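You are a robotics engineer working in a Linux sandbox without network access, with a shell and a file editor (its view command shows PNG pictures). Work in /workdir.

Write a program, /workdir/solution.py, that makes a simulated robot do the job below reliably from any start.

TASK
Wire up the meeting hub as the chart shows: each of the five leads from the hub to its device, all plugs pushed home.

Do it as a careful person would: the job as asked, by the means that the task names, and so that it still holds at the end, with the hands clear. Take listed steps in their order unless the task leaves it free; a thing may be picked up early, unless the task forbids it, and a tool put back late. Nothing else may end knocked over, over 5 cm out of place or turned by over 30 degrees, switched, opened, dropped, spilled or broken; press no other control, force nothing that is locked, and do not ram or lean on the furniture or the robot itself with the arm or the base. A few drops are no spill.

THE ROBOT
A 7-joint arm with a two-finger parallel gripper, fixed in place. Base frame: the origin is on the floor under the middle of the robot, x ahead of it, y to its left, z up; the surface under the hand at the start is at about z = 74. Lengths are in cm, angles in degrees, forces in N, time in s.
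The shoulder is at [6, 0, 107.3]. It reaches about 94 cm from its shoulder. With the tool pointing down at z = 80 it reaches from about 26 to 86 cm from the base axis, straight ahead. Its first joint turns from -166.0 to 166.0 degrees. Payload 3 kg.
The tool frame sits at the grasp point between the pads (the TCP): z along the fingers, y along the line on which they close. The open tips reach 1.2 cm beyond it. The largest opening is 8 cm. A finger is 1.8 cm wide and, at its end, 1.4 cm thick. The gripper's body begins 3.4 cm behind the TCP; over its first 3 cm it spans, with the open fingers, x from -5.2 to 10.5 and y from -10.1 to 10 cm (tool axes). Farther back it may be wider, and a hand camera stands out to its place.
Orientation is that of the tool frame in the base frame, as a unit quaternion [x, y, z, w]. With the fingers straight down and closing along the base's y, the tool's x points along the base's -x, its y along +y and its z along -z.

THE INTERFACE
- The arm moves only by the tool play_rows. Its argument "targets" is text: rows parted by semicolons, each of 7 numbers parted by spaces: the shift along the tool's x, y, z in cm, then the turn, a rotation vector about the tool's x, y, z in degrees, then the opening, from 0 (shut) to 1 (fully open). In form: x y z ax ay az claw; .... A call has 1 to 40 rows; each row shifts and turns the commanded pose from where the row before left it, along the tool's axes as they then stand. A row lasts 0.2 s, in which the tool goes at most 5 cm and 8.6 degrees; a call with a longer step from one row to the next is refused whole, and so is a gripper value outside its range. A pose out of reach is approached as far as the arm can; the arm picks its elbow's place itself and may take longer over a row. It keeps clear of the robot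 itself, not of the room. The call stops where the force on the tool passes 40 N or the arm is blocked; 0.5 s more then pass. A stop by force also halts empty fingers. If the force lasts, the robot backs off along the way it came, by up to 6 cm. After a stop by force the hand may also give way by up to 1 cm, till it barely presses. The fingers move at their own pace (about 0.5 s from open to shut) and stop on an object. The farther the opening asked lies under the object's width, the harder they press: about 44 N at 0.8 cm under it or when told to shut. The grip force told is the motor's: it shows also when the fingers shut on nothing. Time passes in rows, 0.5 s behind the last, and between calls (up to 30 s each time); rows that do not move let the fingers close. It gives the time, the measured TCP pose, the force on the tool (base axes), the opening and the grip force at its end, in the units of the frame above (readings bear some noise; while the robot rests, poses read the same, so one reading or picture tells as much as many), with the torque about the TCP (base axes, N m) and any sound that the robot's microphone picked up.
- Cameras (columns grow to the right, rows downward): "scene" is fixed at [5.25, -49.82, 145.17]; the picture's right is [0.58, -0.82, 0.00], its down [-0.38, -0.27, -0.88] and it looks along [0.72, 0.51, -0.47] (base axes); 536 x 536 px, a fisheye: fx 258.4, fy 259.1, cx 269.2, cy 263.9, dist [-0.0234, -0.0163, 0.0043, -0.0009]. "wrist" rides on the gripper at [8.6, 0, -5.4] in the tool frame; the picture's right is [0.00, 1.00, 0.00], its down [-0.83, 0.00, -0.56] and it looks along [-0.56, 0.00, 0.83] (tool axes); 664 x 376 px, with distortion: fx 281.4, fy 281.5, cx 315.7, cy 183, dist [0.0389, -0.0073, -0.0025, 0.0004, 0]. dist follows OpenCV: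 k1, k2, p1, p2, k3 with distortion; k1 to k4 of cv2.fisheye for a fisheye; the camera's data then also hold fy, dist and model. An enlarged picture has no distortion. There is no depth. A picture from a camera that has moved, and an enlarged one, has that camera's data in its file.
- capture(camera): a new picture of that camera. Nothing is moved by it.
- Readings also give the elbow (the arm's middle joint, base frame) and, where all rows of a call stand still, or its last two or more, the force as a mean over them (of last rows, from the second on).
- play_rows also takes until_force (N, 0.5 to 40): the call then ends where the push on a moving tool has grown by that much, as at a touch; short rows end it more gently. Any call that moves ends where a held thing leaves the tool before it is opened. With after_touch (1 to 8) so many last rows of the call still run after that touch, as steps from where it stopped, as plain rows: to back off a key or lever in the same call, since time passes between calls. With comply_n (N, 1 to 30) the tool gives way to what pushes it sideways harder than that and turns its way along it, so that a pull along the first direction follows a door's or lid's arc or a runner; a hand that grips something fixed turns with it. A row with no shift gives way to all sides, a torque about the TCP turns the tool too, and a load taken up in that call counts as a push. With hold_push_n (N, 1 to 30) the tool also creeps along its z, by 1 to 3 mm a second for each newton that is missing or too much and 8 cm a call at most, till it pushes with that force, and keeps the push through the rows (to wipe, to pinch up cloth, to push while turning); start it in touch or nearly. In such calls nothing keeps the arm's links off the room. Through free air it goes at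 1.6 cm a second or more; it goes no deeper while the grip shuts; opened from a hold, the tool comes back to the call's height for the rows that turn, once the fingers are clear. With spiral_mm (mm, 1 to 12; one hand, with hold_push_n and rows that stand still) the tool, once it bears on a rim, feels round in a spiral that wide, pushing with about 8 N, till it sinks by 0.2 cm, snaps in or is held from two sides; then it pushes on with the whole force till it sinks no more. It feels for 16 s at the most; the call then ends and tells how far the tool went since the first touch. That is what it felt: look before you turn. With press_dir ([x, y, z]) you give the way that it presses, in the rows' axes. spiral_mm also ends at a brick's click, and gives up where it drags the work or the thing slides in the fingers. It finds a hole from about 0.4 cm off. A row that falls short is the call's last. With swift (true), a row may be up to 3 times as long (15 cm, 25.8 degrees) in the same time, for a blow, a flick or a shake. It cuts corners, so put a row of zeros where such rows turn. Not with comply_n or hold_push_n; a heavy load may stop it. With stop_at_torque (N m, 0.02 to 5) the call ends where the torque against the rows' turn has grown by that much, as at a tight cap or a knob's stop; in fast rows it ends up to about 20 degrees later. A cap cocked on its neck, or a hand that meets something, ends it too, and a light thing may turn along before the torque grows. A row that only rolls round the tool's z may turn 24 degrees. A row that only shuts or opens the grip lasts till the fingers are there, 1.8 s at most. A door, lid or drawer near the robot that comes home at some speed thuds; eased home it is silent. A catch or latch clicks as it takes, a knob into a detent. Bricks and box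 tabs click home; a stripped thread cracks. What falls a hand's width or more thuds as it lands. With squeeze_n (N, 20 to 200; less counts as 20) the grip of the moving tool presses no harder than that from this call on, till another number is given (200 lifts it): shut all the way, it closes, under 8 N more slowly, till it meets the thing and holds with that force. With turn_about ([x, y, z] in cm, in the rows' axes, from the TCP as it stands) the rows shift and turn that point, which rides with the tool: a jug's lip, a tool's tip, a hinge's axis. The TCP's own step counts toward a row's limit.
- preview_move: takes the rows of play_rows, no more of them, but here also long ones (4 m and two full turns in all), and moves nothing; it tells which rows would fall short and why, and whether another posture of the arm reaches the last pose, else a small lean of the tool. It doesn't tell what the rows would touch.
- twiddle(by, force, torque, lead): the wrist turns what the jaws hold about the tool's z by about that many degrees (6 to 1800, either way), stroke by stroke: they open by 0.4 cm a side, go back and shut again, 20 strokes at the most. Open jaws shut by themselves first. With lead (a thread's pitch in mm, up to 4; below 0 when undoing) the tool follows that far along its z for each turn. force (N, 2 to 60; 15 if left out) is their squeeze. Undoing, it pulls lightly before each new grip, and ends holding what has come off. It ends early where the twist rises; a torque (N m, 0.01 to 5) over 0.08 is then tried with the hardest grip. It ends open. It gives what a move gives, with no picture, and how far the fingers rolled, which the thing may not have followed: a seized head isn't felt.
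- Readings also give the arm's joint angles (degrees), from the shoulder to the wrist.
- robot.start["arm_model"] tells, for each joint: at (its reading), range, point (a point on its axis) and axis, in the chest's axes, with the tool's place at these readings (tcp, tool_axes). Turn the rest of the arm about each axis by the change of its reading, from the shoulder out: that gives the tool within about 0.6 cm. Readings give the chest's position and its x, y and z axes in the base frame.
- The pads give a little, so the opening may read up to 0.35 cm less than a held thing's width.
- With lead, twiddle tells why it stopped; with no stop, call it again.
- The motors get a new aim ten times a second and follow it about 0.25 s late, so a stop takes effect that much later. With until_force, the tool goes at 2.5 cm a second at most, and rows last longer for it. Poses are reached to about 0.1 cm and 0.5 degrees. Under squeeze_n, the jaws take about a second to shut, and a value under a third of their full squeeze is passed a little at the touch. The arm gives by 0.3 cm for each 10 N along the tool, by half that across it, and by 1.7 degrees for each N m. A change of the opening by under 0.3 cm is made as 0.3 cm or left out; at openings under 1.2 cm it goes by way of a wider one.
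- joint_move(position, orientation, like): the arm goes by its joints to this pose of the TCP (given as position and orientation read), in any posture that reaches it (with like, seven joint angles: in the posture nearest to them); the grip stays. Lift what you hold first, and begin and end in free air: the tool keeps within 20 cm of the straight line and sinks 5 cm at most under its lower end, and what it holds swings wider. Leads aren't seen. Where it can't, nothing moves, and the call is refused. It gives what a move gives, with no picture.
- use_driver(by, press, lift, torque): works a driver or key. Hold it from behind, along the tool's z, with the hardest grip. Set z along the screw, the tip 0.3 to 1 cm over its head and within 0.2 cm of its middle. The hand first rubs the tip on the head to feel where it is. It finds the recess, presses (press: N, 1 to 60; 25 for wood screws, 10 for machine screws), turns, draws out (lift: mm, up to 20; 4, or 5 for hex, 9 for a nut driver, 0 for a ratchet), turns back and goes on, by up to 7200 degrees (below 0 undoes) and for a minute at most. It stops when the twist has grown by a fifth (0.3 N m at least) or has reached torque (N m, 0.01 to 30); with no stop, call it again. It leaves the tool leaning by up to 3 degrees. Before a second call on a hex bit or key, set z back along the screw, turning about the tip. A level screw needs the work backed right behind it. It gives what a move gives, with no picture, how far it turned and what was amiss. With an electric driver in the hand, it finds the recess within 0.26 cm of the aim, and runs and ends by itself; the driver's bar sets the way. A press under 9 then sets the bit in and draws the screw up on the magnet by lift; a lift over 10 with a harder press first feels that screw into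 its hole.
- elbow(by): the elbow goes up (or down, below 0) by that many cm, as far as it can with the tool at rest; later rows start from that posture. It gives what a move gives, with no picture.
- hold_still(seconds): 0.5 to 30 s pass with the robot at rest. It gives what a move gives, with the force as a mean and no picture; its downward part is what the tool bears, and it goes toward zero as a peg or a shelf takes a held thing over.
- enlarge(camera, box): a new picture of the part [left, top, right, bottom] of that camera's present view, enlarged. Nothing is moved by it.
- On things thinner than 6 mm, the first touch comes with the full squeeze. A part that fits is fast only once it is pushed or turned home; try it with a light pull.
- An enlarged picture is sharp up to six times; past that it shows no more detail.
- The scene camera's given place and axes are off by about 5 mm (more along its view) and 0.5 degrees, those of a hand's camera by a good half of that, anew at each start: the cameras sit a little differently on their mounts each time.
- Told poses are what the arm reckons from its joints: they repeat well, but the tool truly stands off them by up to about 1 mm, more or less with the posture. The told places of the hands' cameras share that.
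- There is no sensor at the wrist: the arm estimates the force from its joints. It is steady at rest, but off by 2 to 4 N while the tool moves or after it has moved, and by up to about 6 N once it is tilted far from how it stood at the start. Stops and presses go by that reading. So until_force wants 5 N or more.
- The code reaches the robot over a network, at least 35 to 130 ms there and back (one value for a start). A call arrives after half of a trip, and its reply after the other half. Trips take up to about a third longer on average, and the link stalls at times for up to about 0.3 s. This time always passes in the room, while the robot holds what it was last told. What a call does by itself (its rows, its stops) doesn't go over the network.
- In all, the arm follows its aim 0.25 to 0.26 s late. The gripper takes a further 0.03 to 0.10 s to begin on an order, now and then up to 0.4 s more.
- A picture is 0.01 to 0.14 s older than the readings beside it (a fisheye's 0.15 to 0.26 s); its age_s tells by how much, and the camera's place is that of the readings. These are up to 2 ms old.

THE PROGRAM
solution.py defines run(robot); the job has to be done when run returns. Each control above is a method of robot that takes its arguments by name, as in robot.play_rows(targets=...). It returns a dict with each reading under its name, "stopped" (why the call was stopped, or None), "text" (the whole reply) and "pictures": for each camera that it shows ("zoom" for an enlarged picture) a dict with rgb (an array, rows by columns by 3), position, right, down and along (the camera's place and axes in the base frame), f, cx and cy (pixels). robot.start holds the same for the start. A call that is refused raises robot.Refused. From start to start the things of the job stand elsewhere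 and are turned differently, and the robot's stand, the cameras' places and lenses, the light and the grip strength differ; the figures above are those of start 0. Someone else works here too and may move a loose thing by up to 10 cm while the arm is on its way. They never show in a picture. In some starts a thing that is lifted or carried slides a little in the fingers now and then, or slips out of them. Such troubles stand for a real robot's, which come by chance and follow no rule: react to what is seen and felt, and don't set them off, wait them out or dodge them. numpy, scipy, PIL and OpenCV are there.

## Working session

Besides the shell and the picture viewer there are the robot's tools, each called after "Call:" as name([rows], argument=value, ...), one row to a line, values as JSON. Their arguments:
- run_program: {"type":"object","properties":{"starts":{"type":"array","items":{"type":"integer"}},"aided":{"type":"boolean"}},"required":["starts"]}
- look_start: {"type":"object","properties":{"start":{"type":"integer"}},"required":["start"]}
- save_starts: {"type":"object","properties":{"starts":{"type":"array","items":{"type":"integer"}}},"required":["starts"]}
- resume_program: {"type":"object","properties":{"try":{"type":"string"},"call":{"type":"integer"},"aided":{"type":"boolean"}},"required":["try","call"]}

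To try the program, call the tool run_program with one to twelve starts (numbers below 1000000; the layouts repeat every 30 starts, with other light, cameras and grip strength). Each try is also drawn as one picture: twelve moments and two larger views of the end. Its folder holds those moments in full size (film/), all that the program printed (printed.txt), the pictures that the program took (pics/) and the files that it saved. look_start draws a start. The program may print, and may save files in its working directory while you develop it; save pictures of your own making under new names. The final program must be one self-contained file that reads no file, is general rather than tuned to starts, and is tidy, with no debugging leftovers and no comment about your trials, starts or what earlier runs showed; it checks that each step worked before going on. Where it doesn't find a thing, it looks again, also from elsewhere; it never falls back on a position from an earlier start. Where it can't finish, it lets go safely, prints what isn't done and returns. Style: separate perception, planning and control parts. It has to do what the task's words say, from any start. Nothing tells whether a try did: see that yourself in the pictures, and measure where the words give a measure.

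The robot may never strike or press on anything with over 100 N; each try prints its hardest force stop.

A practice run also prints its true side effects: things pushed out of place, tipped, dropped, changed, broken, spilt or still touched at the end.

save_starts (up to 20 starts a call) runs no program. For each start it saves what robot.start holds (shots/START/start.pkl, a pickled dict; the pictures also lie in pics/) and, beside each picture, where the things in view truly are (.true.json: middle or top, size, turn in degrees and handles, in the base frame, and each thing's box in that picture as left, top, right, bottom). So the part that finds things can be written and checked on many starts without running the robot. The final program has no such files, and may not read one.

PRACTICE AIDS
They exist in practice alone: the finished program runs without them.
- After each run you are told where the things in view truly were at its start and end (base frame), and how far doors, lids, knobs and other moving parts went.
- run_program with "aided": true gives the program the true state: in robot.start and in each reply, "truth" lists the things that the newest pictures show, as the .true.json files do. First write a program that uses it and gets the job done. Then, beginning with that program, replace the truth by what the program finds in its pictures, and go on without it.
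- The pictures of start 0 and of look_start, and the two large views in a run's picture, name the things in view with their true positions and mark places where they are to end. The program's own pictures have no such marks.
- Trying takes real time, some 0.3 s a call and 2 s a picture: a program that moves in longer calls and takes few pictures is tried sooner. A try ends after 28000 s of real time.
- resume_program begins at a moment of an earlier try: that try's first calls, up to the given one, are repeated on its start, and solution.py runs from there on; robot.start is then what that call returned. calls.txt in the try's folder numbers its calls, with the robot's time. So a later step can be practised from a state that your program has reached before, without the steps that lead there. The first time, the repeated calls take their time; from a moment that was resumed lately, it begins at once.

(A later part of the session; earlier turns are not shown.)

```bash
cd /workdir; python3 -c "
import pickle, cv2, numpy as np, json
ims=[]
for s in list(range(20,32)):
    d=pickle.load(open(f'shots/{s}/start.pkl','rb'))
    im=d['pictures']['wrist']['rgb'][::-1,::-1].copy()
    cv2.putText(im,str(s),(5,20),0,0.7,(255,255,0),2)
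    ims.append(im)
m=np.vstack([np.hstack(ims[i*3:i*3+3]) for i in range(4)])
cv2.imwrite(f'tmp/m2.png',m[...,::-1])
for s in list(range(34))+[60,61]:
    d=pickle.load(open(f'shots/{s}/start.pkl','rb'))
    P={}
    for f in ['scene','wrist']:
        for t in json.load(open(f'shots/{s}/pics/000_{f}.true.json'))['things']:
            if 'plug' in t['name']: P[(t['name'],tuple(t['centre']))]=t
            elif 'lead' not in t['name']: print('other',t)
    print(s,d['position'][:2],' '.join(f\"{k[0][0]}({k[1][0]:.0f},{k[1][1]:.0f},{k[1][2]};{t.get('yaw',0):.0f}\"+(f\",T{t['tilt']}\" if t.get('tilt')!=90 else '')+')' for k,t in sorted(P.items())))
print({(k[0],tuple(t['size'])) for k,t in P.items()})
"
```

```text
0 [32.59, 38.38] g(56,31,74.6;-91) g(57,42,74.6;-91) o(51,20,74.6;-88) o(52,9,74.6;-88) r(60,58,74.6;-74) r(63,47,74.6;-76) w(57,37,74.5;-81) w(58,26,74.5;-81) y(50,1,74.6;-81) y(52,-10,74.6;-81)
1 [38.42, 34.58] g(60,20,74.6;-122) g(65,29,74.6;-122) o(56,-6,74.6;-75) o(59,-16,74.6;-75) r(56,33,74.6;-98) r(57,44,74.6;-98) w(61,1,74.5;-114) w(65,11,74.5;-114) y(57,-12,74.6;-85) y(58,-22,74.6;-85)
2 [51.32, 20.39] g(63,17,74.6;-88) g(63,6,74.6;-89) o(49,2,74.6;-72) o(52,-8,74.6;-72) r(53,22,74.6;-117,T89) r(58,32,74.6;-116) w(64,10,74.5;-99) w(66,21,74.5;-99) y(58,-22,74.6;-84)
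3 [29.57, 47.56] g(26,58,74.6;-57) g(32,48,74.6;-59) o(46,46,74.6;-50) o(53,38,74.6;-50) r(5,78,74.6;-37) r(14,71,74.6;-37) w(27,50,74.5;-39) w(38,45,74.5;-34) y(49,27,74.6;-42) y(58,20,74.6;-41)
other {'name': 'sticky note pad', 'centre': [78.2, -24.0, 74.5], 'size': [7.6, 7.6, 1.1], 'yaw': -86.0, 'tilt': 0, 'foot_top_z': [74.0, 75.1], 'box': [454, 270, 472, 286]}
other {'name': 'sticky note pad', 'centre': [78.2, -24.0, 74.5], 'size': [7.6, 7.6, 1.1], 'yaw': -86.0, 'tilt': 0, 'foot_top_z': [74.0, 75.1], 'box': [256, 263, 306, 298]}
4 [44.85, -18.43] g(54,29,74.6;-74) o(52,3,74.6;-86) o(53,-8,74.6;-85) r(46,36,74.6;-100,T89) w(52,-3,74.5;-104) w(54,8,74.5;-104) y(43,-3,74.6;-62) y(48,-12,74.6;-58)
5 [48.52, 27.06] g(57,32,74.6;-98) g(60,43,74.6;-96) o(51,11,74.6;-63) o(56,2,74.6;-63) r(42,56,74.6;-69) r(47,46,74.6;-72,T89) w(51,17,74.5;-114) w(54,28,74.5;-120) y(51,-8,74.6;-81) y(53,-19,74.6;-81)
6 [44.76, -13.01] g(49,26,74.6;-115) g(54,36,74.6;-115) o(45,15,74.6;-88) o(46,4,74.6;-88) r(57,47,74.6;-97) r(58,58,74.6;-97) w(51,20,74.5;-60) w(57,10,74.5;-60) y(42,-2,74.6;-60) y(48,-11,74.6;-60)
7 [45.45, 12.88] g(59,33,74.6;-96) g(60,44,74.6;-96) o(54,10,74.6;-99) o(56,21,74.6;-98) r(52,40,74.6;-93) r(52,51,74.6;-92) w(56,16,74.5;-108) w(61,26,74.5;-112) y(48,-8,74.6;-125) y(54,1,74.6;-119)
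8 [46.69, 13.11] g(22,59,74.6;-30) g(32,53,74.6;-35) o(57,46,74.6;-50) o(64,37,74.6;-50) r(13,80,74.6;-47) r(21,72,74.6;-47) w(39,53,74.5;-56) w(44,43,74.5;-60) y(47,31,74.7;-20,T89) y(57,27,74.6;-20)
9 [39.75, -16.47] g(49,32,74.6;-89) g(49,21,74.6;-89) o(48,9,74.6;-66) o(52,-2,74.6;-69) r(40,29,74.6;-95) r(41,40,74.6;-95) w(46,2,74.5;-103) w(50,14,74.5;-104) y(46,-32,74.6;-109) y(50,-22,74.6;-109)
10 [48.83, -15.44] g(51,28,74.6;-110) g(55,37,74.6;-112,T88) o(53,-8,74.6;-96) o(54,3,74.6;-96) r(48,53,74.6;-69) r(54,44,74.6;-56) w(54,9,74.5;-93) w(55,20,74.5;-93) y(44,-16,74.6;-99) y(46,-6,74.6;-100)
other {'name': 'wiring chart', 'centre': [64.5, 67.0, 87.3], 'size': [42.0, 19.3, 26.5], 'yaw': -46.0, 'tilt': 0, 'foot_top_z': [74.0, 100.5], 'box': [23, 393, 273, 543]}
other {'name': 'wiring chart', 'centre': [64.5, 67.0, 87.3], 'size': [42.0, 19.3, 26.5], 'yaw': -46.0, 'tilt': 0, 'foot_top_z': [74.0, 100.5], 'box': [350, 110, 671, 383]}
11 [39.83, 39.34] g(31,60,74.6;-40) g(39,53,74.6;-40) o(54,35,74.6;-27) o(64,30,74.6;-27) r(10,68,74.6;-12) r(21,65,74.6;-12) w(38,46,74.5;-30) w(48,40,74.5;-30) y(64,22,74.7;-68,T89) y(68,11,74.6;-71)
12 [22.97, 43.43] g(29,64,74.6;-81) g(31,53,74.6;-81) o(43,49,74.6;-44) o(52,42,74.6;-41) r(17,82,74.6;-69) r(21,72,74.6;-69) w(40,55,74.5;-55) w(46,44,74.5;-54) y(65,29,74.6;-82) y(67,18,74.6;-82)
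13 [46.85, 12.55] g(30,54,74.6;-36) g(39,47,74.6;-39) o(52,42,74.6;-27) o(62,37,74.6;-27) r(23,74,74.6;-46) r(30,66,74.6;-46) w(42,57,74.5;-50) w(48,48,74.5;-48) y(47,31,74.6;-46) y(54,23,74.6;-46)
14 [11.95, 51.32] g(29,62,74.6;-45) g(36,54,74.6;-45) o(51,46,74.6;-44) o(59,39,74.6;-42) r(3,73,74.6;-42) r(11,66,74.6;-42) w(42,49,74.5;-67) w(47,38,74.5;-68,T88) y(56,27,74.6;-44) y(64,19,74.6;-44)
15 [16.2, 41.51] g(30,60,74.6;-42) g(38,52,74.6;-43) o(33,45,74.6;-69) o(37,35,74.6;-67) r(10,69,74.6;-62) w(33,54,74.5;-44) w(42,47,74.5;-40) y(53,28,74.6;-10) y(64,26,74.6;-10)
16 [24.18, 35.88] g(15,59,74.6;-79) g(17,48,74.6;-81) o(43,40,74.6;-44) o(51,32,74.6;-44) w(29,53,74.5;-52) w(36,44,74.5;-52) y(49,22,74.6;-36) y(58,16,74.6;-36)
17 [2.16, 55.53] g(22,76,74.6;-40) g(30,69,74.6;-40) o(39,39,74.6;-44) o(47,31,74.6;-44) r(-3,64,74.6;-26) r(7,59,74.6;-26) w(26,48,74.5;-33) w(36,42,74.5;-33) y(41,30,74.6;-48) y(48,22,74.6;-48)
18 [41.72, 23.26] g(18,65,74.6;-59) g(24,55,74.6;-59) o(47,41,74.6;-74) o(50,30,74.6;-75) r(7,83,74.6;-68) r(11,73,74.6;-68) w(33,54,74.5;-35) w(42,48,74.5;-35) y(60,28,74.6;-53) y(67,20,74.6;-53)
19 [36.85, -19.97] g(46,14,74.6;-120) g(51,23,74.6;-121) o(56,-4,74.6;-84) o(57,-15,74.6;-84) r(55,38,74.6;-60) r(60,28,74.6;-60) w(53,7,74.5;-101) w(55,18,74.5;-102) y(52,-39,74.6;-106) y(55,-28,74.6;-106)
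20 [13.55, 46.15] g(14,53,74.6;-14) g(27,47,74.6;-25) o(44,42,74.6;-27) o(54,37,74.6;-27) r(12,67,74.6;-13) r(23,63,74.6;-16) w(35,53,74.5;-75) w(38,42,74.5;-73) y(79,28,74.6;-40)
21 [45.07, -16.79] g(60,26,74.6;-93) o(67,-8,74.6;-98) o(68,3,74.6;-98) w(61,22,74.5;-71) w(65,11,74.5;-71) y(52,-14,74.6;-125) y(58,-5,74.6;-125)
other {'name': 'wiring chart', 'centre': [53.8, 68.9, 87.3], 'size': [42.0, 19.3, 26.5], 'yaw': -41.0, 'tilt': 0, 'foot_top_z': [74.0, 100.5], 'box': [97, 334, 316, 516]}
other {'name': 'wiring chart', 'centre': [53.8, 68.9, 87.3], 'size': [42.0, 19.3, 26.5], 'yaw': -41.0, 'tilt': 0, 'foot_top_z': [74.0, 100.5], 'box': [304, 167, 671, 383]}
22 [19.64, 50.28] g(17,66,74.6;-45) g(24,58,74.6;-45) o(50,45,74.6;-28) r(16,71,74.6;-56) r(22,62,74.6;-56) w(29,51,74.5;-25) w(39,46,74.5;-25) y(39,26,74.6;-52) y(46,17,74.6;-52)
23 [54.92, -3.91] g(73,33,74.6;-85) g(74,22,74.6;-85) o(55,1,74.6;-77) o(59,-9,74.6;-73) r(62,35,74.6;-88) r(62,24,74.6;-90) w(63,1,74.5;-78) w(64,-10,74.5;-79) y(65,-30,74.6;-114) y(69,-20,74.6;-107)
24 [36.63, 41.11] g(64,27,74.6;-106) g(66,37,74.6;-103) o(68,15,74.6;-85) o(69,4,74.6;-85) r(60,52,74.6;-51) r(65,41,74.7;-51,T87) w(61,12,74.5;-126,T89) w(67,21,74.5;-120) y(61,-25,74.6;-119) y(67,-15,74.6;-119)
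25 [-0.54, 47.28] g(23,65,74.6;-54) g(29,56,74.6;-54) o(43,43,74.6;-42) o(51,35,74.6;-44) r(9,76,74.6;-40) r(17,68,74.6;-40) w(42,48,74.5;-50) w(50,40,74.5;-50) y(49,24,74.6;-22) y(59,20,74.6;-22)
26 [52.51, 17.96] g(32,53,74.6;-34) g(41,46,74.6;-38) o(50,37,74.6;-17) o(61,34,74.6;-17) r(28,76,74.6;-36) r(37,69,74.6;-36) w(30,62,74.5;-18,T88) w(41,58,74.5;-23) y(54,24,74.6;-51) y(61,16,74.6;-50)
27 [50.56, 21.71] g(27,61,74.6;-44) g(35,53,74.6;-44) o(52,34,74.6;-68,T89) o(55,24,74.6;-71) r(13,69,74.6;-75) r(16,58,74.6;-75) w(37,46,74.5;-19) w(48,42,74.5;-22) y(59,33,74.6;-57) y(65,24,74.6;-57)
28 [39.3, -15.01] g(71,22,74.6;-91) g(72,33,74.6;-91) o(62,-4,74.6;-75) o(65,-14,74.6;-78) r(51,43,74.6;-76) r(54,32,74.6;-77,T89) w(60,2,74.5;-94) w(61,12,74.5;-94) y(53,-22,74.7;-116,T88) y(57,-11,74.6;-113)
29 [41.71, 24.42] g(57,26,74.6;-78) g(59,15,74.6;-78,T88) o(60,-21,74.6;-98) o(61,-10,74.6;-98) r(56,44,74.6;-75) r(58,33,74.6;-75) w(55,0,74.5;-115) w(60,10,74.5;-115) y(51,-24,74.6;-80) y(53,-35,74.6;-80)
other {'name': 'sticky note pad', 'centre': [83.2, -19.0, 74.5], 'size': [7.6, 7.6, 1.1], 'yaw': -86.0, 'tilt': 0, 'foot_top_z': [74.0, 75.1], 'box': [506, 304, 526, 333]}
other {'name': 'sticky note pad', 'centre': [83.2, -19.0, 74.5], 'size': [7.6, 7.6, 1.1], 'yaw': -86.0, 'tilt': 0, 'foot_top_z': [74.0, 75.1], 'box': [217, 223, 268, 259]}
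30 [53.72, -6.03] g(56,31,74.6;-91) o(51,20,74.6;-88) o(52,9,74.6;-88) w(57,37,74.5;-81) w(58,26,74.5;-81) y(50,1,74.6;-81) y(52,-10,74.6;-81)
31 [40.85, -28.17] g(60,20,74.6;-122) g(65,29,74.6;-122) o(56,-6,74.6;-75) o(59,-16,74.6;-75) r(56,33,74.6;-98) r(57,44,74.6;-98) w(61,1,74.5;-114) w(65,11,74.5;-114) y(57,-12,74.6;-85) y(58,-22,74.6;-85)
32 [46.67, 24.32] g(63,17,74.6;-88) g(63,6,74.6;-89) o(49,2,74.6;-72) o(52,-8,74.6;-72) r(53,22,74.6;-117,T89) r(58,32,74.6;-116) w(64,10,74.5;-99) w(66,21,74.5;-99) y(58,-22,74.6;-84) y(59,-33,74.6;-84)
33 [10.45, 43.85] g(26,58,74.6;-57) g(32,48,74.6;-59) o(46,46,74.6;-50) o(53,38,74.6;-50) r(5,78,74.6;-37) r(14,71,74.6;-37) w(27,50,74.5;-39) w(38,45,74.5;-34) y(49,27,74.6;-42) y(58,20,74.6;-41)
60 [40.95, 26.0] g(56,31,74.6;-91) g(57,42,74.6;-91) o(51,20,74.6;-88) o(52,9,74.6;-88) r(60,58,74.6;-74) r(63,47,74.6;-76) w(57,37,74.5;-81) w(58,26,74.5;-81) y(50,1,74.6;-81) y(52,-10,74.6;-81)
61 [39.87, -29.28] g(60,20,74.6;-122) g(65,29,74.6;-122) o(56,-6,74.6;-75) o(59,-16,74.6;-75) r(56,33,74.6;-98) r(57,44,74.6;-98) w(61,1,74.5;-114) w(65,11,74.5;-114) y(57,-12,74.6;-85) y(58,-22,74.6;-85)
{('green plug', (1.2, 1.2, 5.4)), ('orange plug', (1.2, 1.2, 5.4)), ('red plug', (1.2, 1.2, 5.4)), ('yellow plug', (1.5, 1.3, 5.3)), ('white plug', (1.7, 1.0, 4.9))}
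```

View /workdir/tmp/m2.png

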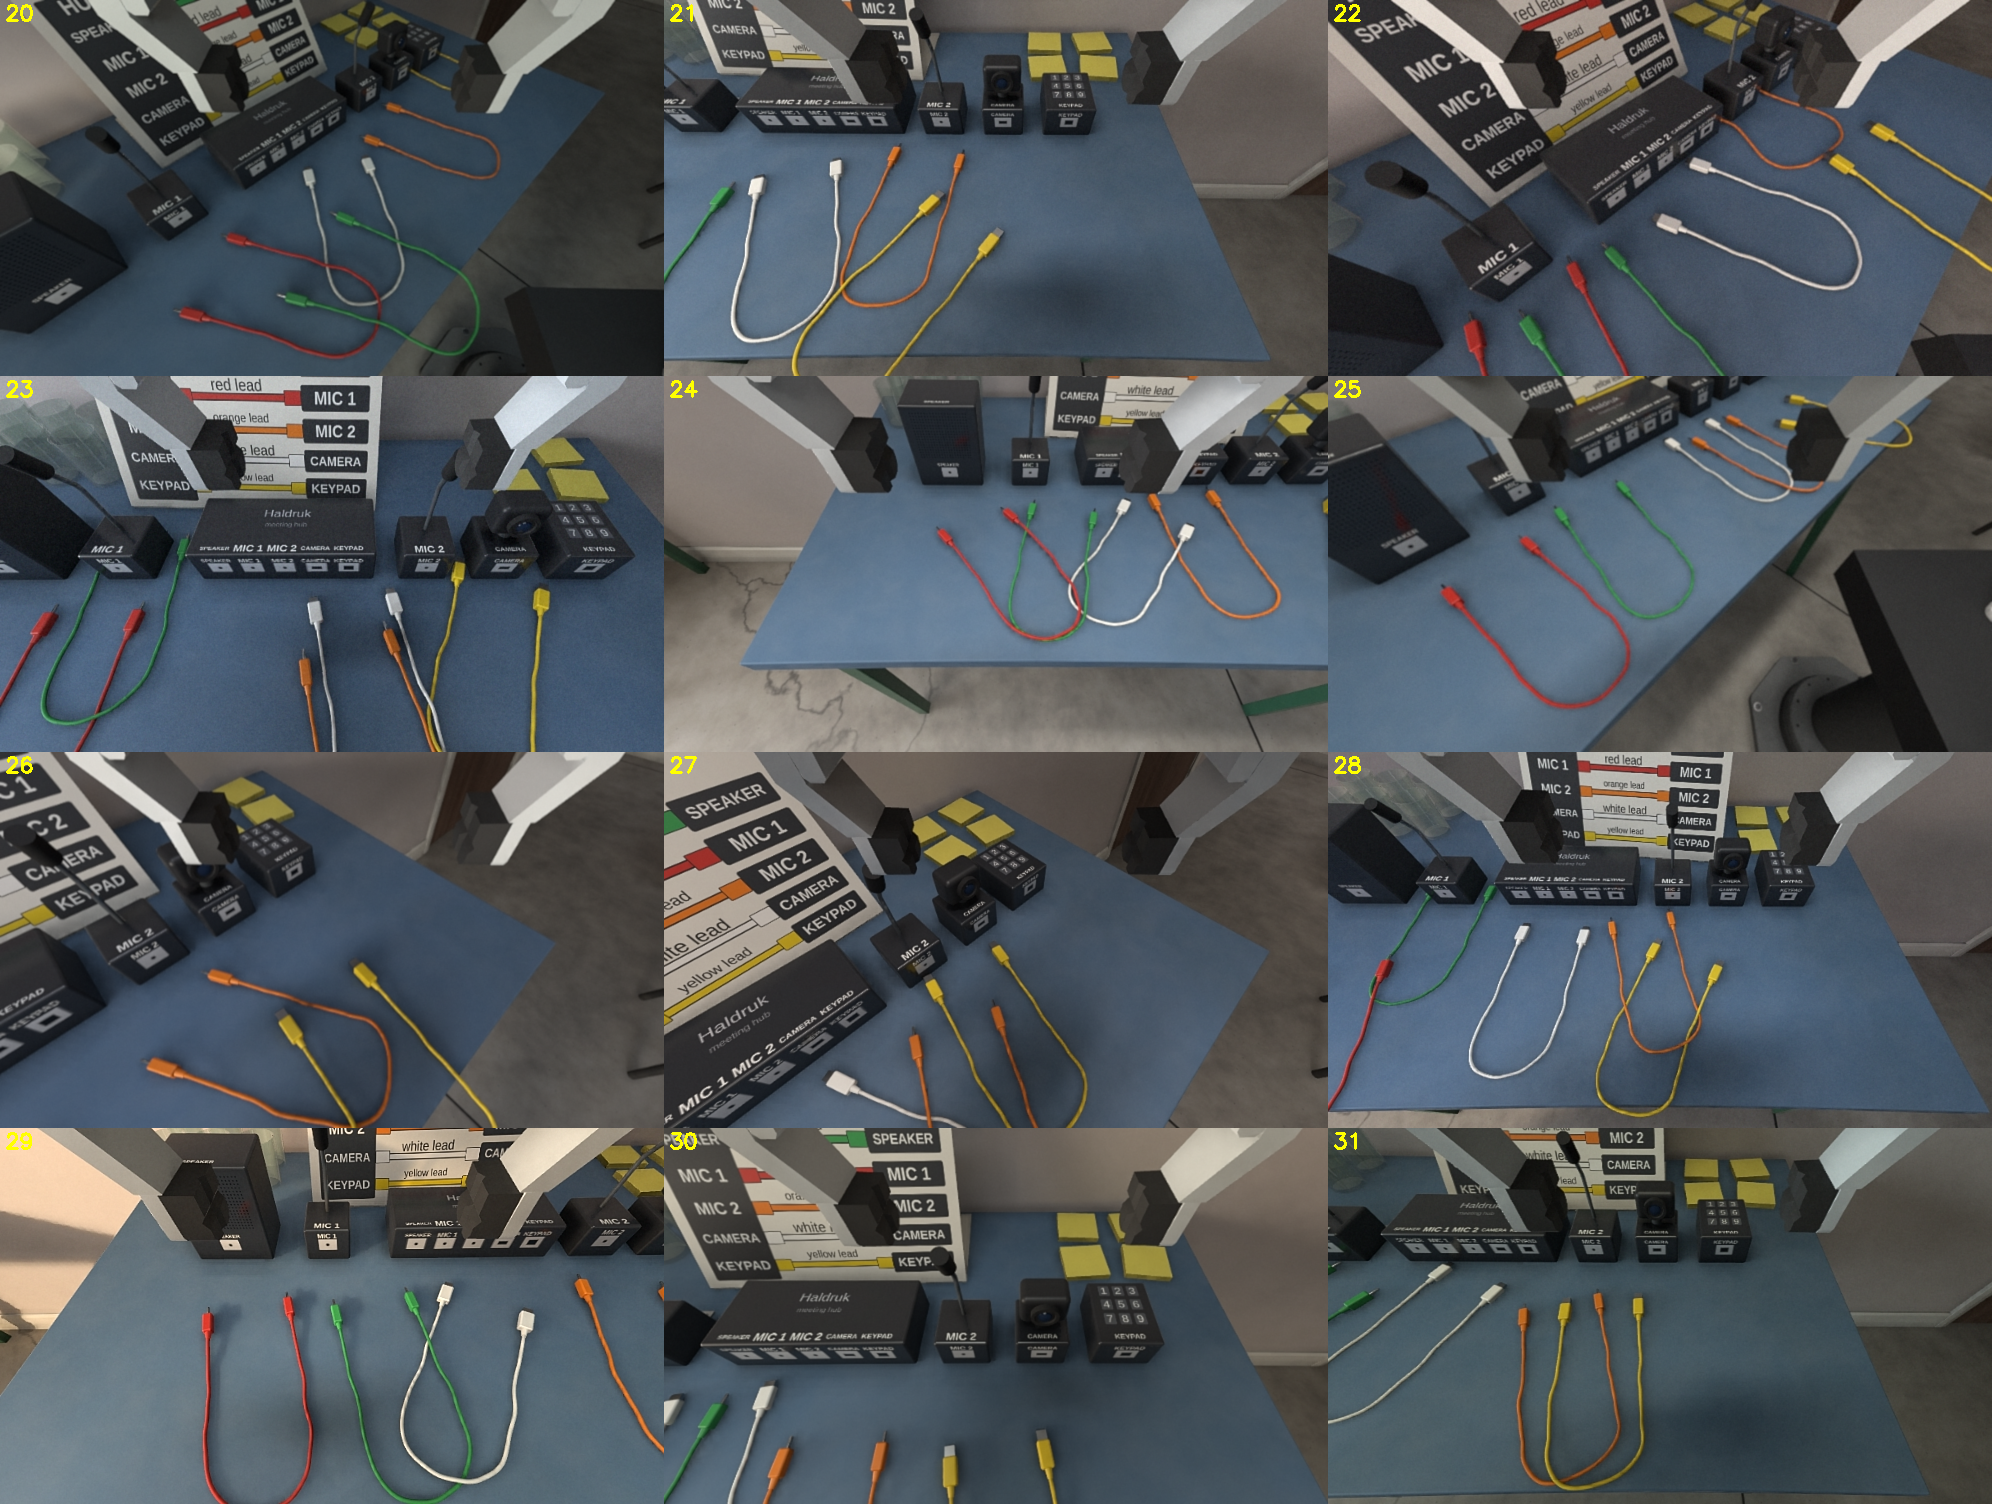

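```bash
cd /workdir; mkdir -p dev; cat > dev/base.py <<'EOF'
import numpy as np, cv2, pickle, time
from scipy.spatial.transform import Rotation as Rot

def pose_of(r):
    return np.array(r['position'], float), Rot.from_quat(r['orientation']).as_matrix()

def tool_R(heading=0.0, lean=0.0, roll=0.0):
    down = np.diag([-1.0, 1.0, -1.0])
    return Rot.from_euler('z', heading, degrees=True).as_matrix() @ Rot.from_euler('x', roll, degrees=True).as_matrix() @ Rot.from_euler('y', -lean, degrees=True).as_matrix() @ down

class Arm:
    def __init__(s, robot):
        s.r = robot; s.last = robot.start; s.claw = min(1.0, robot.start['gripper_width']/8); s.log = []
    @property
    def pose(s): return pose_of(s.last)
    def rows(s, way, step=4.0, turn=7.0):
        p, R = s.pose; out = []
        for (p1, R1, claw) in way:
            p1 = np.array(p1, float)
            rv = Rot.from_matrix(R.T @ R1).as_rotvec(degrees=True)
            n = max(1, int(np.ceil(max(np.linalg.norm(p1-p)/step, np.linalg.norm(rv)/turn))))
            d = (p1-p)/n
            for i in range(n):
                out.append([*(R.T@d), *(rv/n), claw])
                R = R @ Rot.from_rotvec(rv/n, degrees=True).as_matrix()
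            p = p1
        return out
    def play(s, rows, **kw):
        while rows:
            part, rows = rows[:40], rows[40:]
            s.last = s.r.play_rows(targets='; '.join(' '.join('%.4f' % v for v in r) for r in part), **kw)
            if s.last['stopped']: break
        return s.last
    def go(s, p, R=None, claw=None, step=4.0, turn=7.0, **kw):
        if R is None: R = s.pose[1]
        if claw is not None: s.claw = claw
        r = s.play(s.rows([(p, R, s.claw)], step, turn), **kw)
        print('go', np.round(p, 2), '->', r['position'], 'dR', np.round(Rot.from_matrix(R.T@s.pose[1]).as_rotvec(degrees=True), 2), 'F', r['wrist_force'], 'w', r['gripper_width'], r['stopped'], 't', r['t'], r['joint angles'])
        return r
    def shot(s, name, cam='wrist', box=None):
        t0 = time.time()
        r = s.r.capture(camera=cam) if box is None else s.r.enlarge(camera=cam, box=[int(b) for b in box])
        pic = r['pictures'][cam if box is None else 'zoom']
        pic = dict(pic); pic['tcp'] = s.pose; pic['name'] = name; pic['width'] = s.last['gripper_width']
        s.log.append(pic)
        print('shot', name, pic['rgb'].shape, pic['f'], pic['cx'], pic['cy'], 'wall %.1f' % (time.time()-t0))
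        return pic
    def save(s):
        pickle.dump(s.log, open('log.pkl', 'wb'))
EOF
cat > dev/e1.py <<'EOF'
def run(robot):
    a = Arm(robot)
    r = a.go([45, 17, 108], tool_R(0, 0)); print(r['text'], r.keys(), list(r.get('pictures',{})))
    a.shot('over')
    a.go([52, 17, 105], tool_R(0, 35))
    a.shot('chart')
    a.shot('chartz', box=[166, 60, 466, 260])
    print(a.r.enlarge(camera='wrist', box=[166, 60, 466, 260])['text'])
    a.go([60, 17, 85], tool_R(0, 15))
    a.shot('hub')
    a.shot('hubz', box=[166, 150, 466, 320])
    a.shot('scene', 'scene')
    a.shot('scenez', 'scene', box=[160, 220, 300, 360])
    a.go([60, 17, 80], tool_R(0, 15))
    a.shot('hub2')
    a.shot('hub2z', box=[166, 200, 466, 370])
    a.go([53, 1, 80], tool_R(0, 0))
    a.shot('yellow')
    a.shot('yellowz', box=[256, 100, 376, 220])
    a.go([55, -10, 80], tool_R(0, 0))
    a.shot('yellowz2', box=[256, 100, 376, 220])
    a.go([61, 26, 80], tool_R(0, 0))
    a.shot('whitez', box=[256, 100, 376, 220])
    a.go([54, 20, 80], tool_R(0, 0))
    a.shot('orangez', box=[256, 100, 376, 220])
    a.go([45, 10, 95], tool_R(0, 0))
    a.go([40, -10, 110], tool_R(-30, 0))
    a.shot('scenez', 'scene', box=[200, 160, 460, 420])
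    a.save()
EOF
cat dev/base.py dev/e1.py > solution.py
```

```text
(no output)
```

Call:
run_program(starts=[0])

```text
start 0: the program ran to its end; ended at 19 s after 26 calls; force stops 0; side effects: none; picture: runs/004_start0/film.png
truly, at the start (base frame, cm): green lead middle [42.4, 36.7, 74.3]; green plug middle [56.7, 42.0, 74.6], turned -91.0 degrees; green plug middle [56.4, 31.0, 74.6], turned -91.0 degrees; red lead middle [47.8, 48.8, 74.3]; red plug middle [60.0, 57.6, 74.6], turned -74.0 degrees; red plug middle [63.0, 47.0, 74.6], turned -76.0 degrees; orange lead middle [37.2, 14.2, 74.3]; orange plug middle [51.0, 20.3, 74.6], turned -88.0 degrees; orange plug middle [51.5, 9.3, 74.6], turned -88.0 degrees; white lead middle [43.9, 29.2, 74.2]; white plug middle [56.8, 36.8, 74.5], turned -81.0 degrees; white plug middle [58.4, 25.9, 74.5], turned -81.0 degrees; yellow lead middle [36.8, -6.7, 74.3]; yellow plug middle [49.9, 0.9, 74.6], turned -81.0 degrees; yellow plug middle [51.6, -9.9, 74.6], turned -81.0 degrees
truly, at the end (base frame, cm): green lead middle [42.4, 36.7, 74.3]; green plug middle [56.4, 31.0, 74.6], turned -91.0 degrees; red lead middle [47.8, 48.8, 74.3]; orange lead middle [37.2, 14.2, 74.3]; orange plug middle [51.0, 20.3, 74.6], turned -88.0 degrees; orange plug middle [51.5, 9.3, 74.6], turned -88.0 degrees; white lead middle [43.9, 29.2, 74.2]; white plug middle [58.4, 25.9, 74.5], turned -81.0 degrees; yellow lead middle [36.8, -6.7, 74.3]; yellow plug middle [49.9, 0.9, 74.6], turned -81.0 degrees; yellow plug middle [51.6, -9.9, 74.6], turned -81.0 degrees
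he tool's z of: [90.0, -280.0]
chest position: [0.0, -0.02, 107.3]
chest axes: [[1.0, 0.0, -0.0001], [0.0, 1.0, 0.0001], [0.0001, -0.0001, 1.0]] dict_keys(['stopped', 'text', 't', 'position', 'orientation', 'wrist_force', 'ft_torque', 'gripper_width', 'grip_force', 'joint angles', 'elbow', "joints allow a turn about the tool's z of", 'chest position', 'chest axes', 'pictures']) []
shot over (376, 664, 3) 281.4 315.7 183.0 wall 0.6
go [ 52  17 105] -> [52.01, 17.08, 105.02] dR [ 0.29  0.09 -0.21] F [-1.0, -0.6, 0.7] w 8.0 None t 3.9 [30.7, -17.8, -12.4, 150.7, -48.5, 19.0, 60.2]
shot chart (376, 664, 3) 281.4 315.7 183.0 wall 1.1
shot chartz (377, 664, 3) 533.7 331.5 230.8 wall 0.5
1.90 times; it has an f, cx and cy of its own
go [60 17 85] -> [60.12, 17.01, 85.05] dR [-0.21 -0.29  0.14] F [1.0, -0.3, 0.6] w 8.0 None t 6.2 [22.4, 20.9, -5.5, 133.2, -12.0, 11.6, 29.0]
shot hub (376, 664, 3) 281.4 315.7 183.0 wall 0.7
shot hubz (377, 664, 3) 626.5 331.4 73.2 wall 0.4
shot scene (536, 536, 3) 258.4 269.2 263.9 wall 0.6
shot scenez (536, 536, 3) 885.2 424.2 162.9 wall 0.6
go [60 17 80] -> [60.02, 16.98, 80.01] dR [ 0.11 -0.06 -0.01] F [1.0, 0.9, 2.3] w 8.0 None t 7.8 [23.7, 28.4, -7.0, 131.6, -13.0, 6.0, 30.7]
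shot hub2 (376, 664, 3) 281.4 315.7 183.0 wall 0.5
shot hub2z (377, 664, 3) 629.0 331.4 -37.5 wall 0.4
go [53  1 80] -> [52.95, 0.95, 79.97] dR [-0.34  0.11  0.  ] F [0.9, 0.2, 0.3] w 8.0 None t 9.6 [-5.0, 19.2, 5.3, 142.3, -4.6, 18.8, 4.3]
shot yellow (376, 664, 3) 281.4 315.7 183.0 wall 0.5
shot yellowz (377, 664, 3) 886.7 331.0 259.9 wall 0.4
go [ 55 -10  80] -> [54.91, -9.99, 80.11] dR [ 0.11  0.   -0.23] F [-0.1, 0.5, -0.7] w 8.0 None t 11.0 [-15.4, 21.9, 3.4, 136.7, -3.7, 21.4, -9.1]
shot yellowz2 (377, 664, 3) 886.7 331.0 259.9 wall 0.4
go [61 26 80] -> [61.18, 26.02, 79.77] dR [0.46 0.   0.11] F [0.5, 0.6, 0.0] w 8.0 None t 13.8 [19.3, 35.0, 5.9, 112.8, -7.1, 32.8, 30.2]
shot whitez (377, 664, 3) 886.7 331.0 259.9 wall 0.7
go [54 20 80] -> [54.0, 19.99, 80.03] dR [-0.34  0.    0.11] F [0.2, 0.0, 0.6] w 8.0 None t 15.2 [15.3, 24.3, 6.4, 132.6, -6.1, 23.1, 26.9]
shot orangez (377, 664, 3) 886.7 331.0 259.9 wall 0.5
go [45 10 95] -> [44.98, 10.04, 94.97] dR [-0.34  0.    0.11] F [1.5, 0.7, 0.0] w 8.0 None t 17.1 [8.7, -13.7, 5.9, 154.0, 2.6, 39.6, 12.5]
go [ 40 -10 110] -> [40.02, -9.86, 110.26] dR [ 0.44 -0.12 -0.34] F [1.1, 0.4, 0.1] w 8.0 None t 19.2 [-8.0, -36.7, -6.9, 148.2, -4.9, 68.3, 17.9]
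shot scenez (536, 536, 3) 353.7 116.7 196.7 wall 0.8
```

```bash
cd /workdir; ls -R runs/004_start0 | head -100; head -30 runs/004_start0/printed.txt; cat runs/004_start0/calls.txt | cut -c1-200 | head
```

```text
runs/004_start0:
calls.txt
film
film.png
log.pkl
pics
printed.txt
solution.py

runs/004_start0/film:
00_0s.png
01_0s.png
02_6s.png
03_6s.png
04_7s.png
05_7s.png
06_14s.png
07_14s.png
08_19s.png
09_19s.png
10_19s.png
11_19s.png

runs/004_start0/pics:
000_scene.json
000_scene.png
000_wrist.json
000_wrist.png
002_wrist.json
002_wrist.png
004_wrist.json
004_wrist.png
005_zoom.json
005_zoom.png
006_zoom.json
006_zoom.png
009_wrist.json
009_wrist.png
010_zoom.json
010_zoom.png
011_scene.json
011_scene.png
012_zoom.json
012_zoom.png
014_wrist.json
014_wrist.png
015_zoom.json
015_zoom.png
017_wrist.json
017_wrist.png
018_zoom.json
018_zoom.png
020_zoom.json
020_zoom.png
023_zoom.json
023_zoom.png
025_zoom.json
025_zoom.png
029_zoom.json
029_zoom.png
go [ 45  17 108] -> [44.92, 17.01, 107.96] dR [-0.23  0.11 -0.11] F [0.0, -0.1, 0.4] w 8.0 None t 2.0 [49.0, -23.7, -23.6, 139.9, -10.2, 62.4, 32.0]
t: 2.0
position: [44.92, 17.01, 107.96]
orientation: [-0.001, 1.0, 0.002, -0.001]
wrist_force: [0.0, -0.1, 0.4]
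ft_torque: [-0.02, 0.07, -0.13]
gripper_width: 8.0
grip_force: 0.0
joint angles: [49.0, -23.7, -23.6, 139.9, -10.2, 62.4, 32.0]
elbow: [4.7, -6.51, 139.29]
joints allow a turn about the tool's z of: [90.0, -280.0]
chest position: [0.0, -0.02, 107.3]
chest axes: [[1.0, 0.0, -0.0001], [0.0, 1.0, 0.0001], [0.0001, -0.0001, 1.0]] dict_keys(['stopped', 'text', 't', 'position', 'orientation', 'wrist_force', 'ft_torque', 'gripper_width', 'grip_force', 'joint angles', 'elbow', "joints allow a turn about the tool's z of", 'chest position', 'chest axes', 'pictures']) []
shot over (376, 664, 3) 281.4 315.7 183.0 wall 0.6
go [ 52  17 105] -> [52.01, 17.08, 105.02] dR [ 0.29  0.09 -0.21] F [-1.0, -0.6, 0.7] w 8.0 None t 3.9 [30.7, -17.8, -12.4, 150.7, -48.5, 19.0, 60.2]
shot chart (376, 664, 3) 281.4 315.7 183.0 wall 1.1
shot chartz (377, 664, 3) 533.7 331.5 230.8 wall 0.5
1.90 times; it has an f, cx and cy of its own
go [60 17 85] -> [60.12, 17.01, 85.05] dR [-0.21 -0.29  0.14] F [1.0, -0.3, 0.6] w 8.0 None t 6.2 [22.4, 20.9, -5.5, 133.2, -12.0, 11.6, 29.0]
shot hub (376, 664, 3) 281.4 315.7 183.0 wall 0.7
shot hubz (377, 664, 3) 626.5 331.4 73.2 wall 0.4
shot scene (536, 536, 3) 258.4 269.2 263.9 wall 0.6
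shot scenez (536, 536, 3) 885.2 424.2 162.9 wall 0.6
go [60 17 80] -> [60.02, 16.98, 80.01] dR [ 0.11 -0.06 -0.01] F [1.0, 0.9, 2.3] w 8.0 None t 7.8 [23.7, 28.4, -7.0, 131.6, -13.0, 6.0, 30.7]
shot hub2 (376, 664, 3) 281.4 315.7 183.0 wall 0.5
shot hub2z (377, 664, 3) 629.0 331.4 -37.5 wall 0.4
go [53  1 80] -> [52.95, 0.95, 79.97] dR [-0.34  0.11  0.  ] F [0.9, 0.2, 0.3] w 8.0 None t 9.6 [-5.0, 19.2, 5.3, 142.3, -4.6, 18.8, 4.3]
shot yellow (376, 664, 3) 281.4 315.7 183.0 wall 0.5
shot yellowz (377, 664, 3) 886.7 331.0 259.9 wall 0.4
go [ 55 -10  80] -> [54.91, -9.99, 80.11] dR [ 0.11  0.   -0.23] F [-0.1, 0.5, -0.7] w 8.0 None t 11.0 [-15.4, 21.9, 3.4, 136.7, -3.7, 21.4, -9.1]
1 2.0 s play_rows
2 2.1 s capture
3 3.9 s play_rows
4 4.1 s capture
5 4.3 s enlarge
6 4.4 s enlarge
7 6.2 s play_rows
8 6.4 s capture
9 6.5 s enlarge
10 6.6 s capture
```

View /workdir/runs/004_start0/film.png

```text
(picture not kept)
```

```bash
cd /workdir; cat > dev/mont.py <<'EOF'
import sys, pickle, cv2, numpy as np
def mont(ims, out, cols=3, names=None):
    H = max(i.shape[0] for i in ims); W = max(i.shape[1] for i in ims)
    rows = (len(ims)+cols-1)//cols
    m = np.zeros((rows*H, cols*W, 3), np.uint8)
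    for k, im in enumerate(ims):
        im = np.ascontiguousarray(im).copy()
        if names: cv2.putText(im, str(names[k]), (5, 18), 0, 0.55, (255, 255, 0), 1, cv2.LINE_AA)
        m[k//cols*H:k//cols*H+im.shape[0], k%cols*W:k%cols*W+im.shape[1]] = im
    cv2.imwrite(out, m[..., ::-1])
if __name__ == '__main__':
    log = pickle.load(open(sys.argv[1]+'/log.pkl', 'rb'))
    idx = eval(sys.argv[2]) if len(sys.argv) > 2 else range(len(log))
    cols = int(sys.argv[3]) if len(sys.argv) > 3 else 3
    mont([log[i]['rgb'] if 'scene' in log[i]['name'] else log[i]['rgb'][::-1, ::-1] for i in idx], 'tmp/m.png', cols, ['%d %s' % (i, log[i]['name']) for i in idx])
EOF
python3 dev/mont.py runs/004_start0 "[0,1,2,3,4,7,8,9,10,11,12,13]"
```

```text
(no output)
```

View /workdir/tmp/m.png

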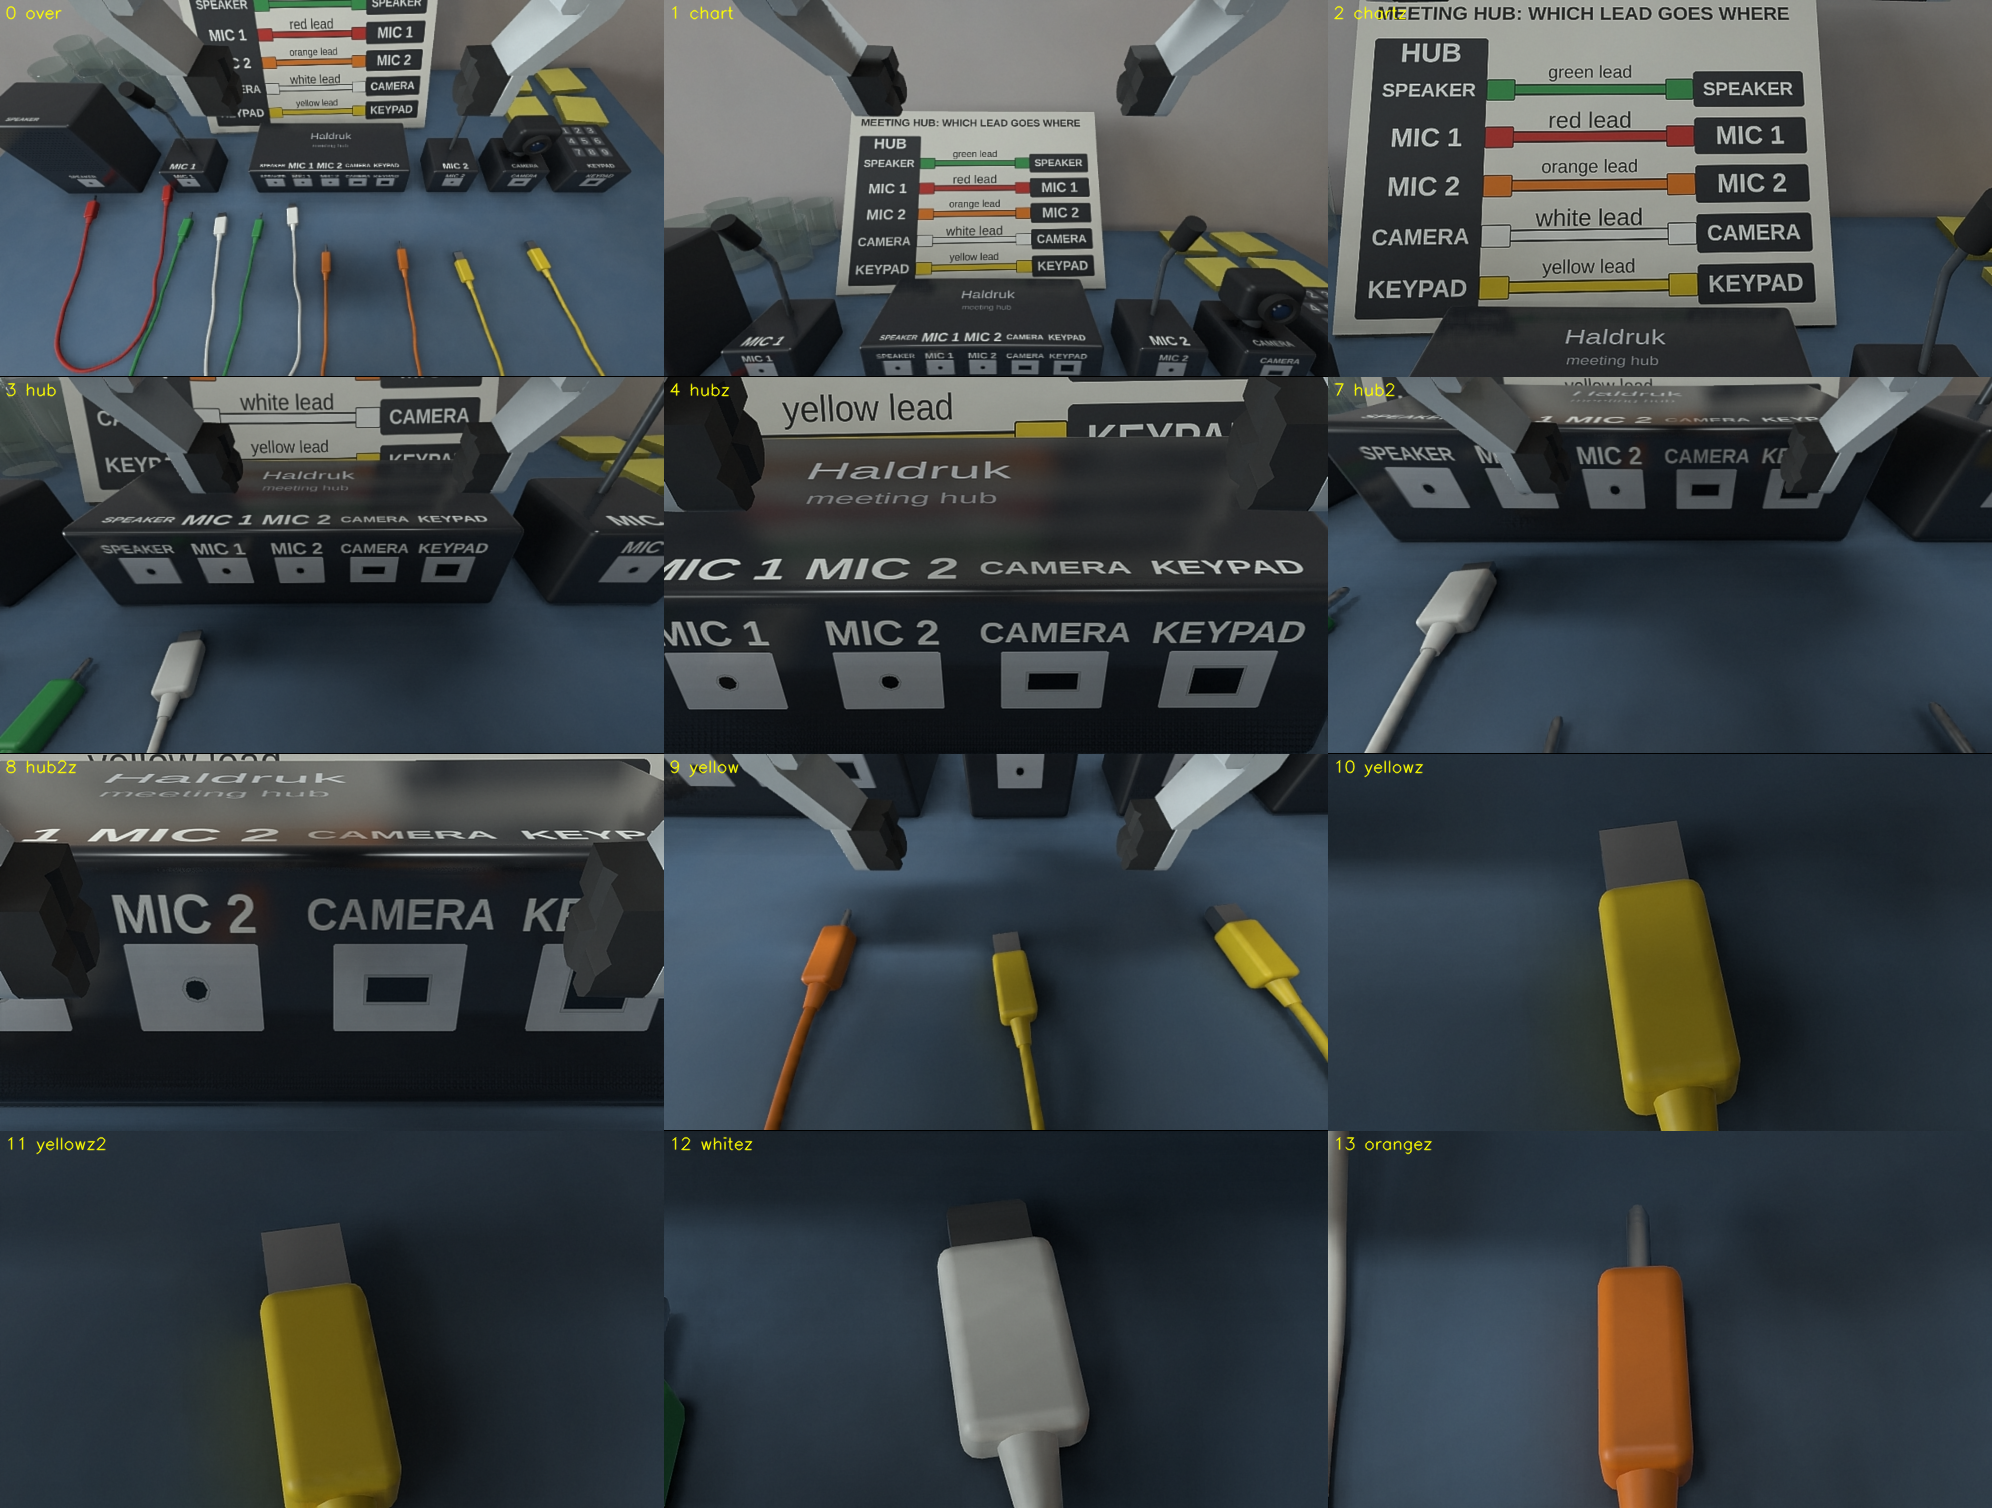

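```bash
cd /workdir; python3 dev/mont.py runs/004_start0 "[5,6,14]"
```

```text
(no output)
```

View /workdir/tmp/m.png

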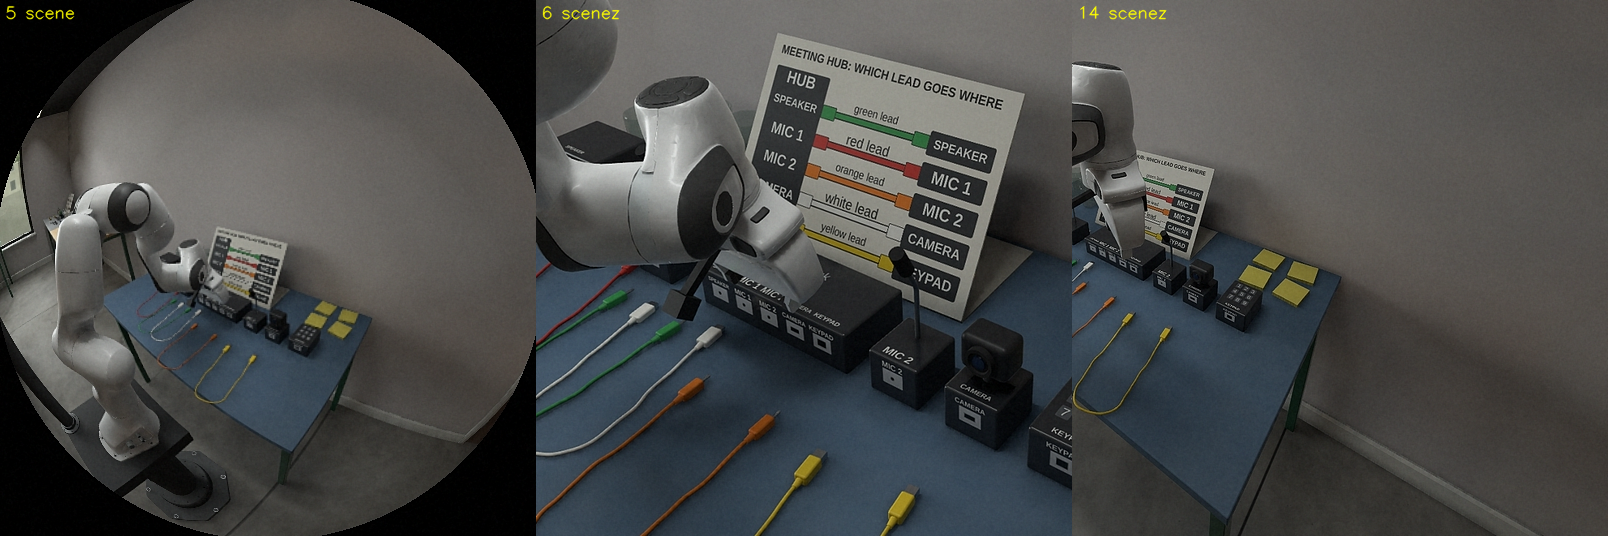

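```bash
cd /workdir; cat > dev/e2.py <<'EOF'
def fish(pic, P):
    R = np.array([pic['right'], pic['down'], pic['along']])
    q = R @ (np.array(P) - pic['position'])
    K = np.array([[pic['f'], 0, pic['cx']], [0, pic['fy'], pic['cy']], [0, 0, 1]])
    return cv2.fisheye.projectPoints(q.reshape(1, 1, 3), np.zeros(3), np.zeros(3), K, np.array(pic['dist'], float))[0].ravel()
def run(robot):
    a = Arm(robot)
    sc = robot.start['pictures']['scene']
    c = np.array([42, -22, 118.])
    d = c - sc['position']; d /= np.linalg.norm(d)
    z = np.array([0, 0, -1.]); z -= d*(d@z); z /= np.linalg.norm(z)
    R = np.array([np.cross(d, z), d, z]).T
    a.go([42, 0, 110], tool_R(0, 0))
    a.go(c + 6*z, R, claw=0.15)
    u = fish(sc, c)
    a.shot('scene side', 'scene', box=[u[0]-70, u[1]-70, u[0]+70, u[1]+70])
    u = fish(sc, c+4*z)
    a.shot('scene side', 'scene', box=[u[0]-30, u[1]-30, u[0]+30, u[1]+30])
    a.shot('w')
    a.shot('wz', box=[216, 230, 416, 376])
    a.go(c + 6*z, R @ Rot.from_euler('z', 90, degrees=True).as_matrix(), claw=0.25)
    u = fish(sc, c)
    a.shot('scene front', 'scene', box=[u[0]-70, u[1]-70, u[0]+70, u[1]+70])
    u = fish(sc, c+4*z)
    a.shot('scene front', 'scene', box=[u[0]-30, u[1]-30, u[0]+30, u[1]+30])
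    a.go([45, 0, 105], tool_R(0, 0), claw=1)
    for y in [-15, 0, 15, 30, 45]:
        for h, dy in [(0, 0), (25, 0), (-25, 0)]:
            a.go([57, y, 88], tool_R(h, 12 if h else 0))
            a.shot('row')
    a.save()
EOF
cat dev/base.py dev/e2.py > solution.py
```

```text
(no output)
```

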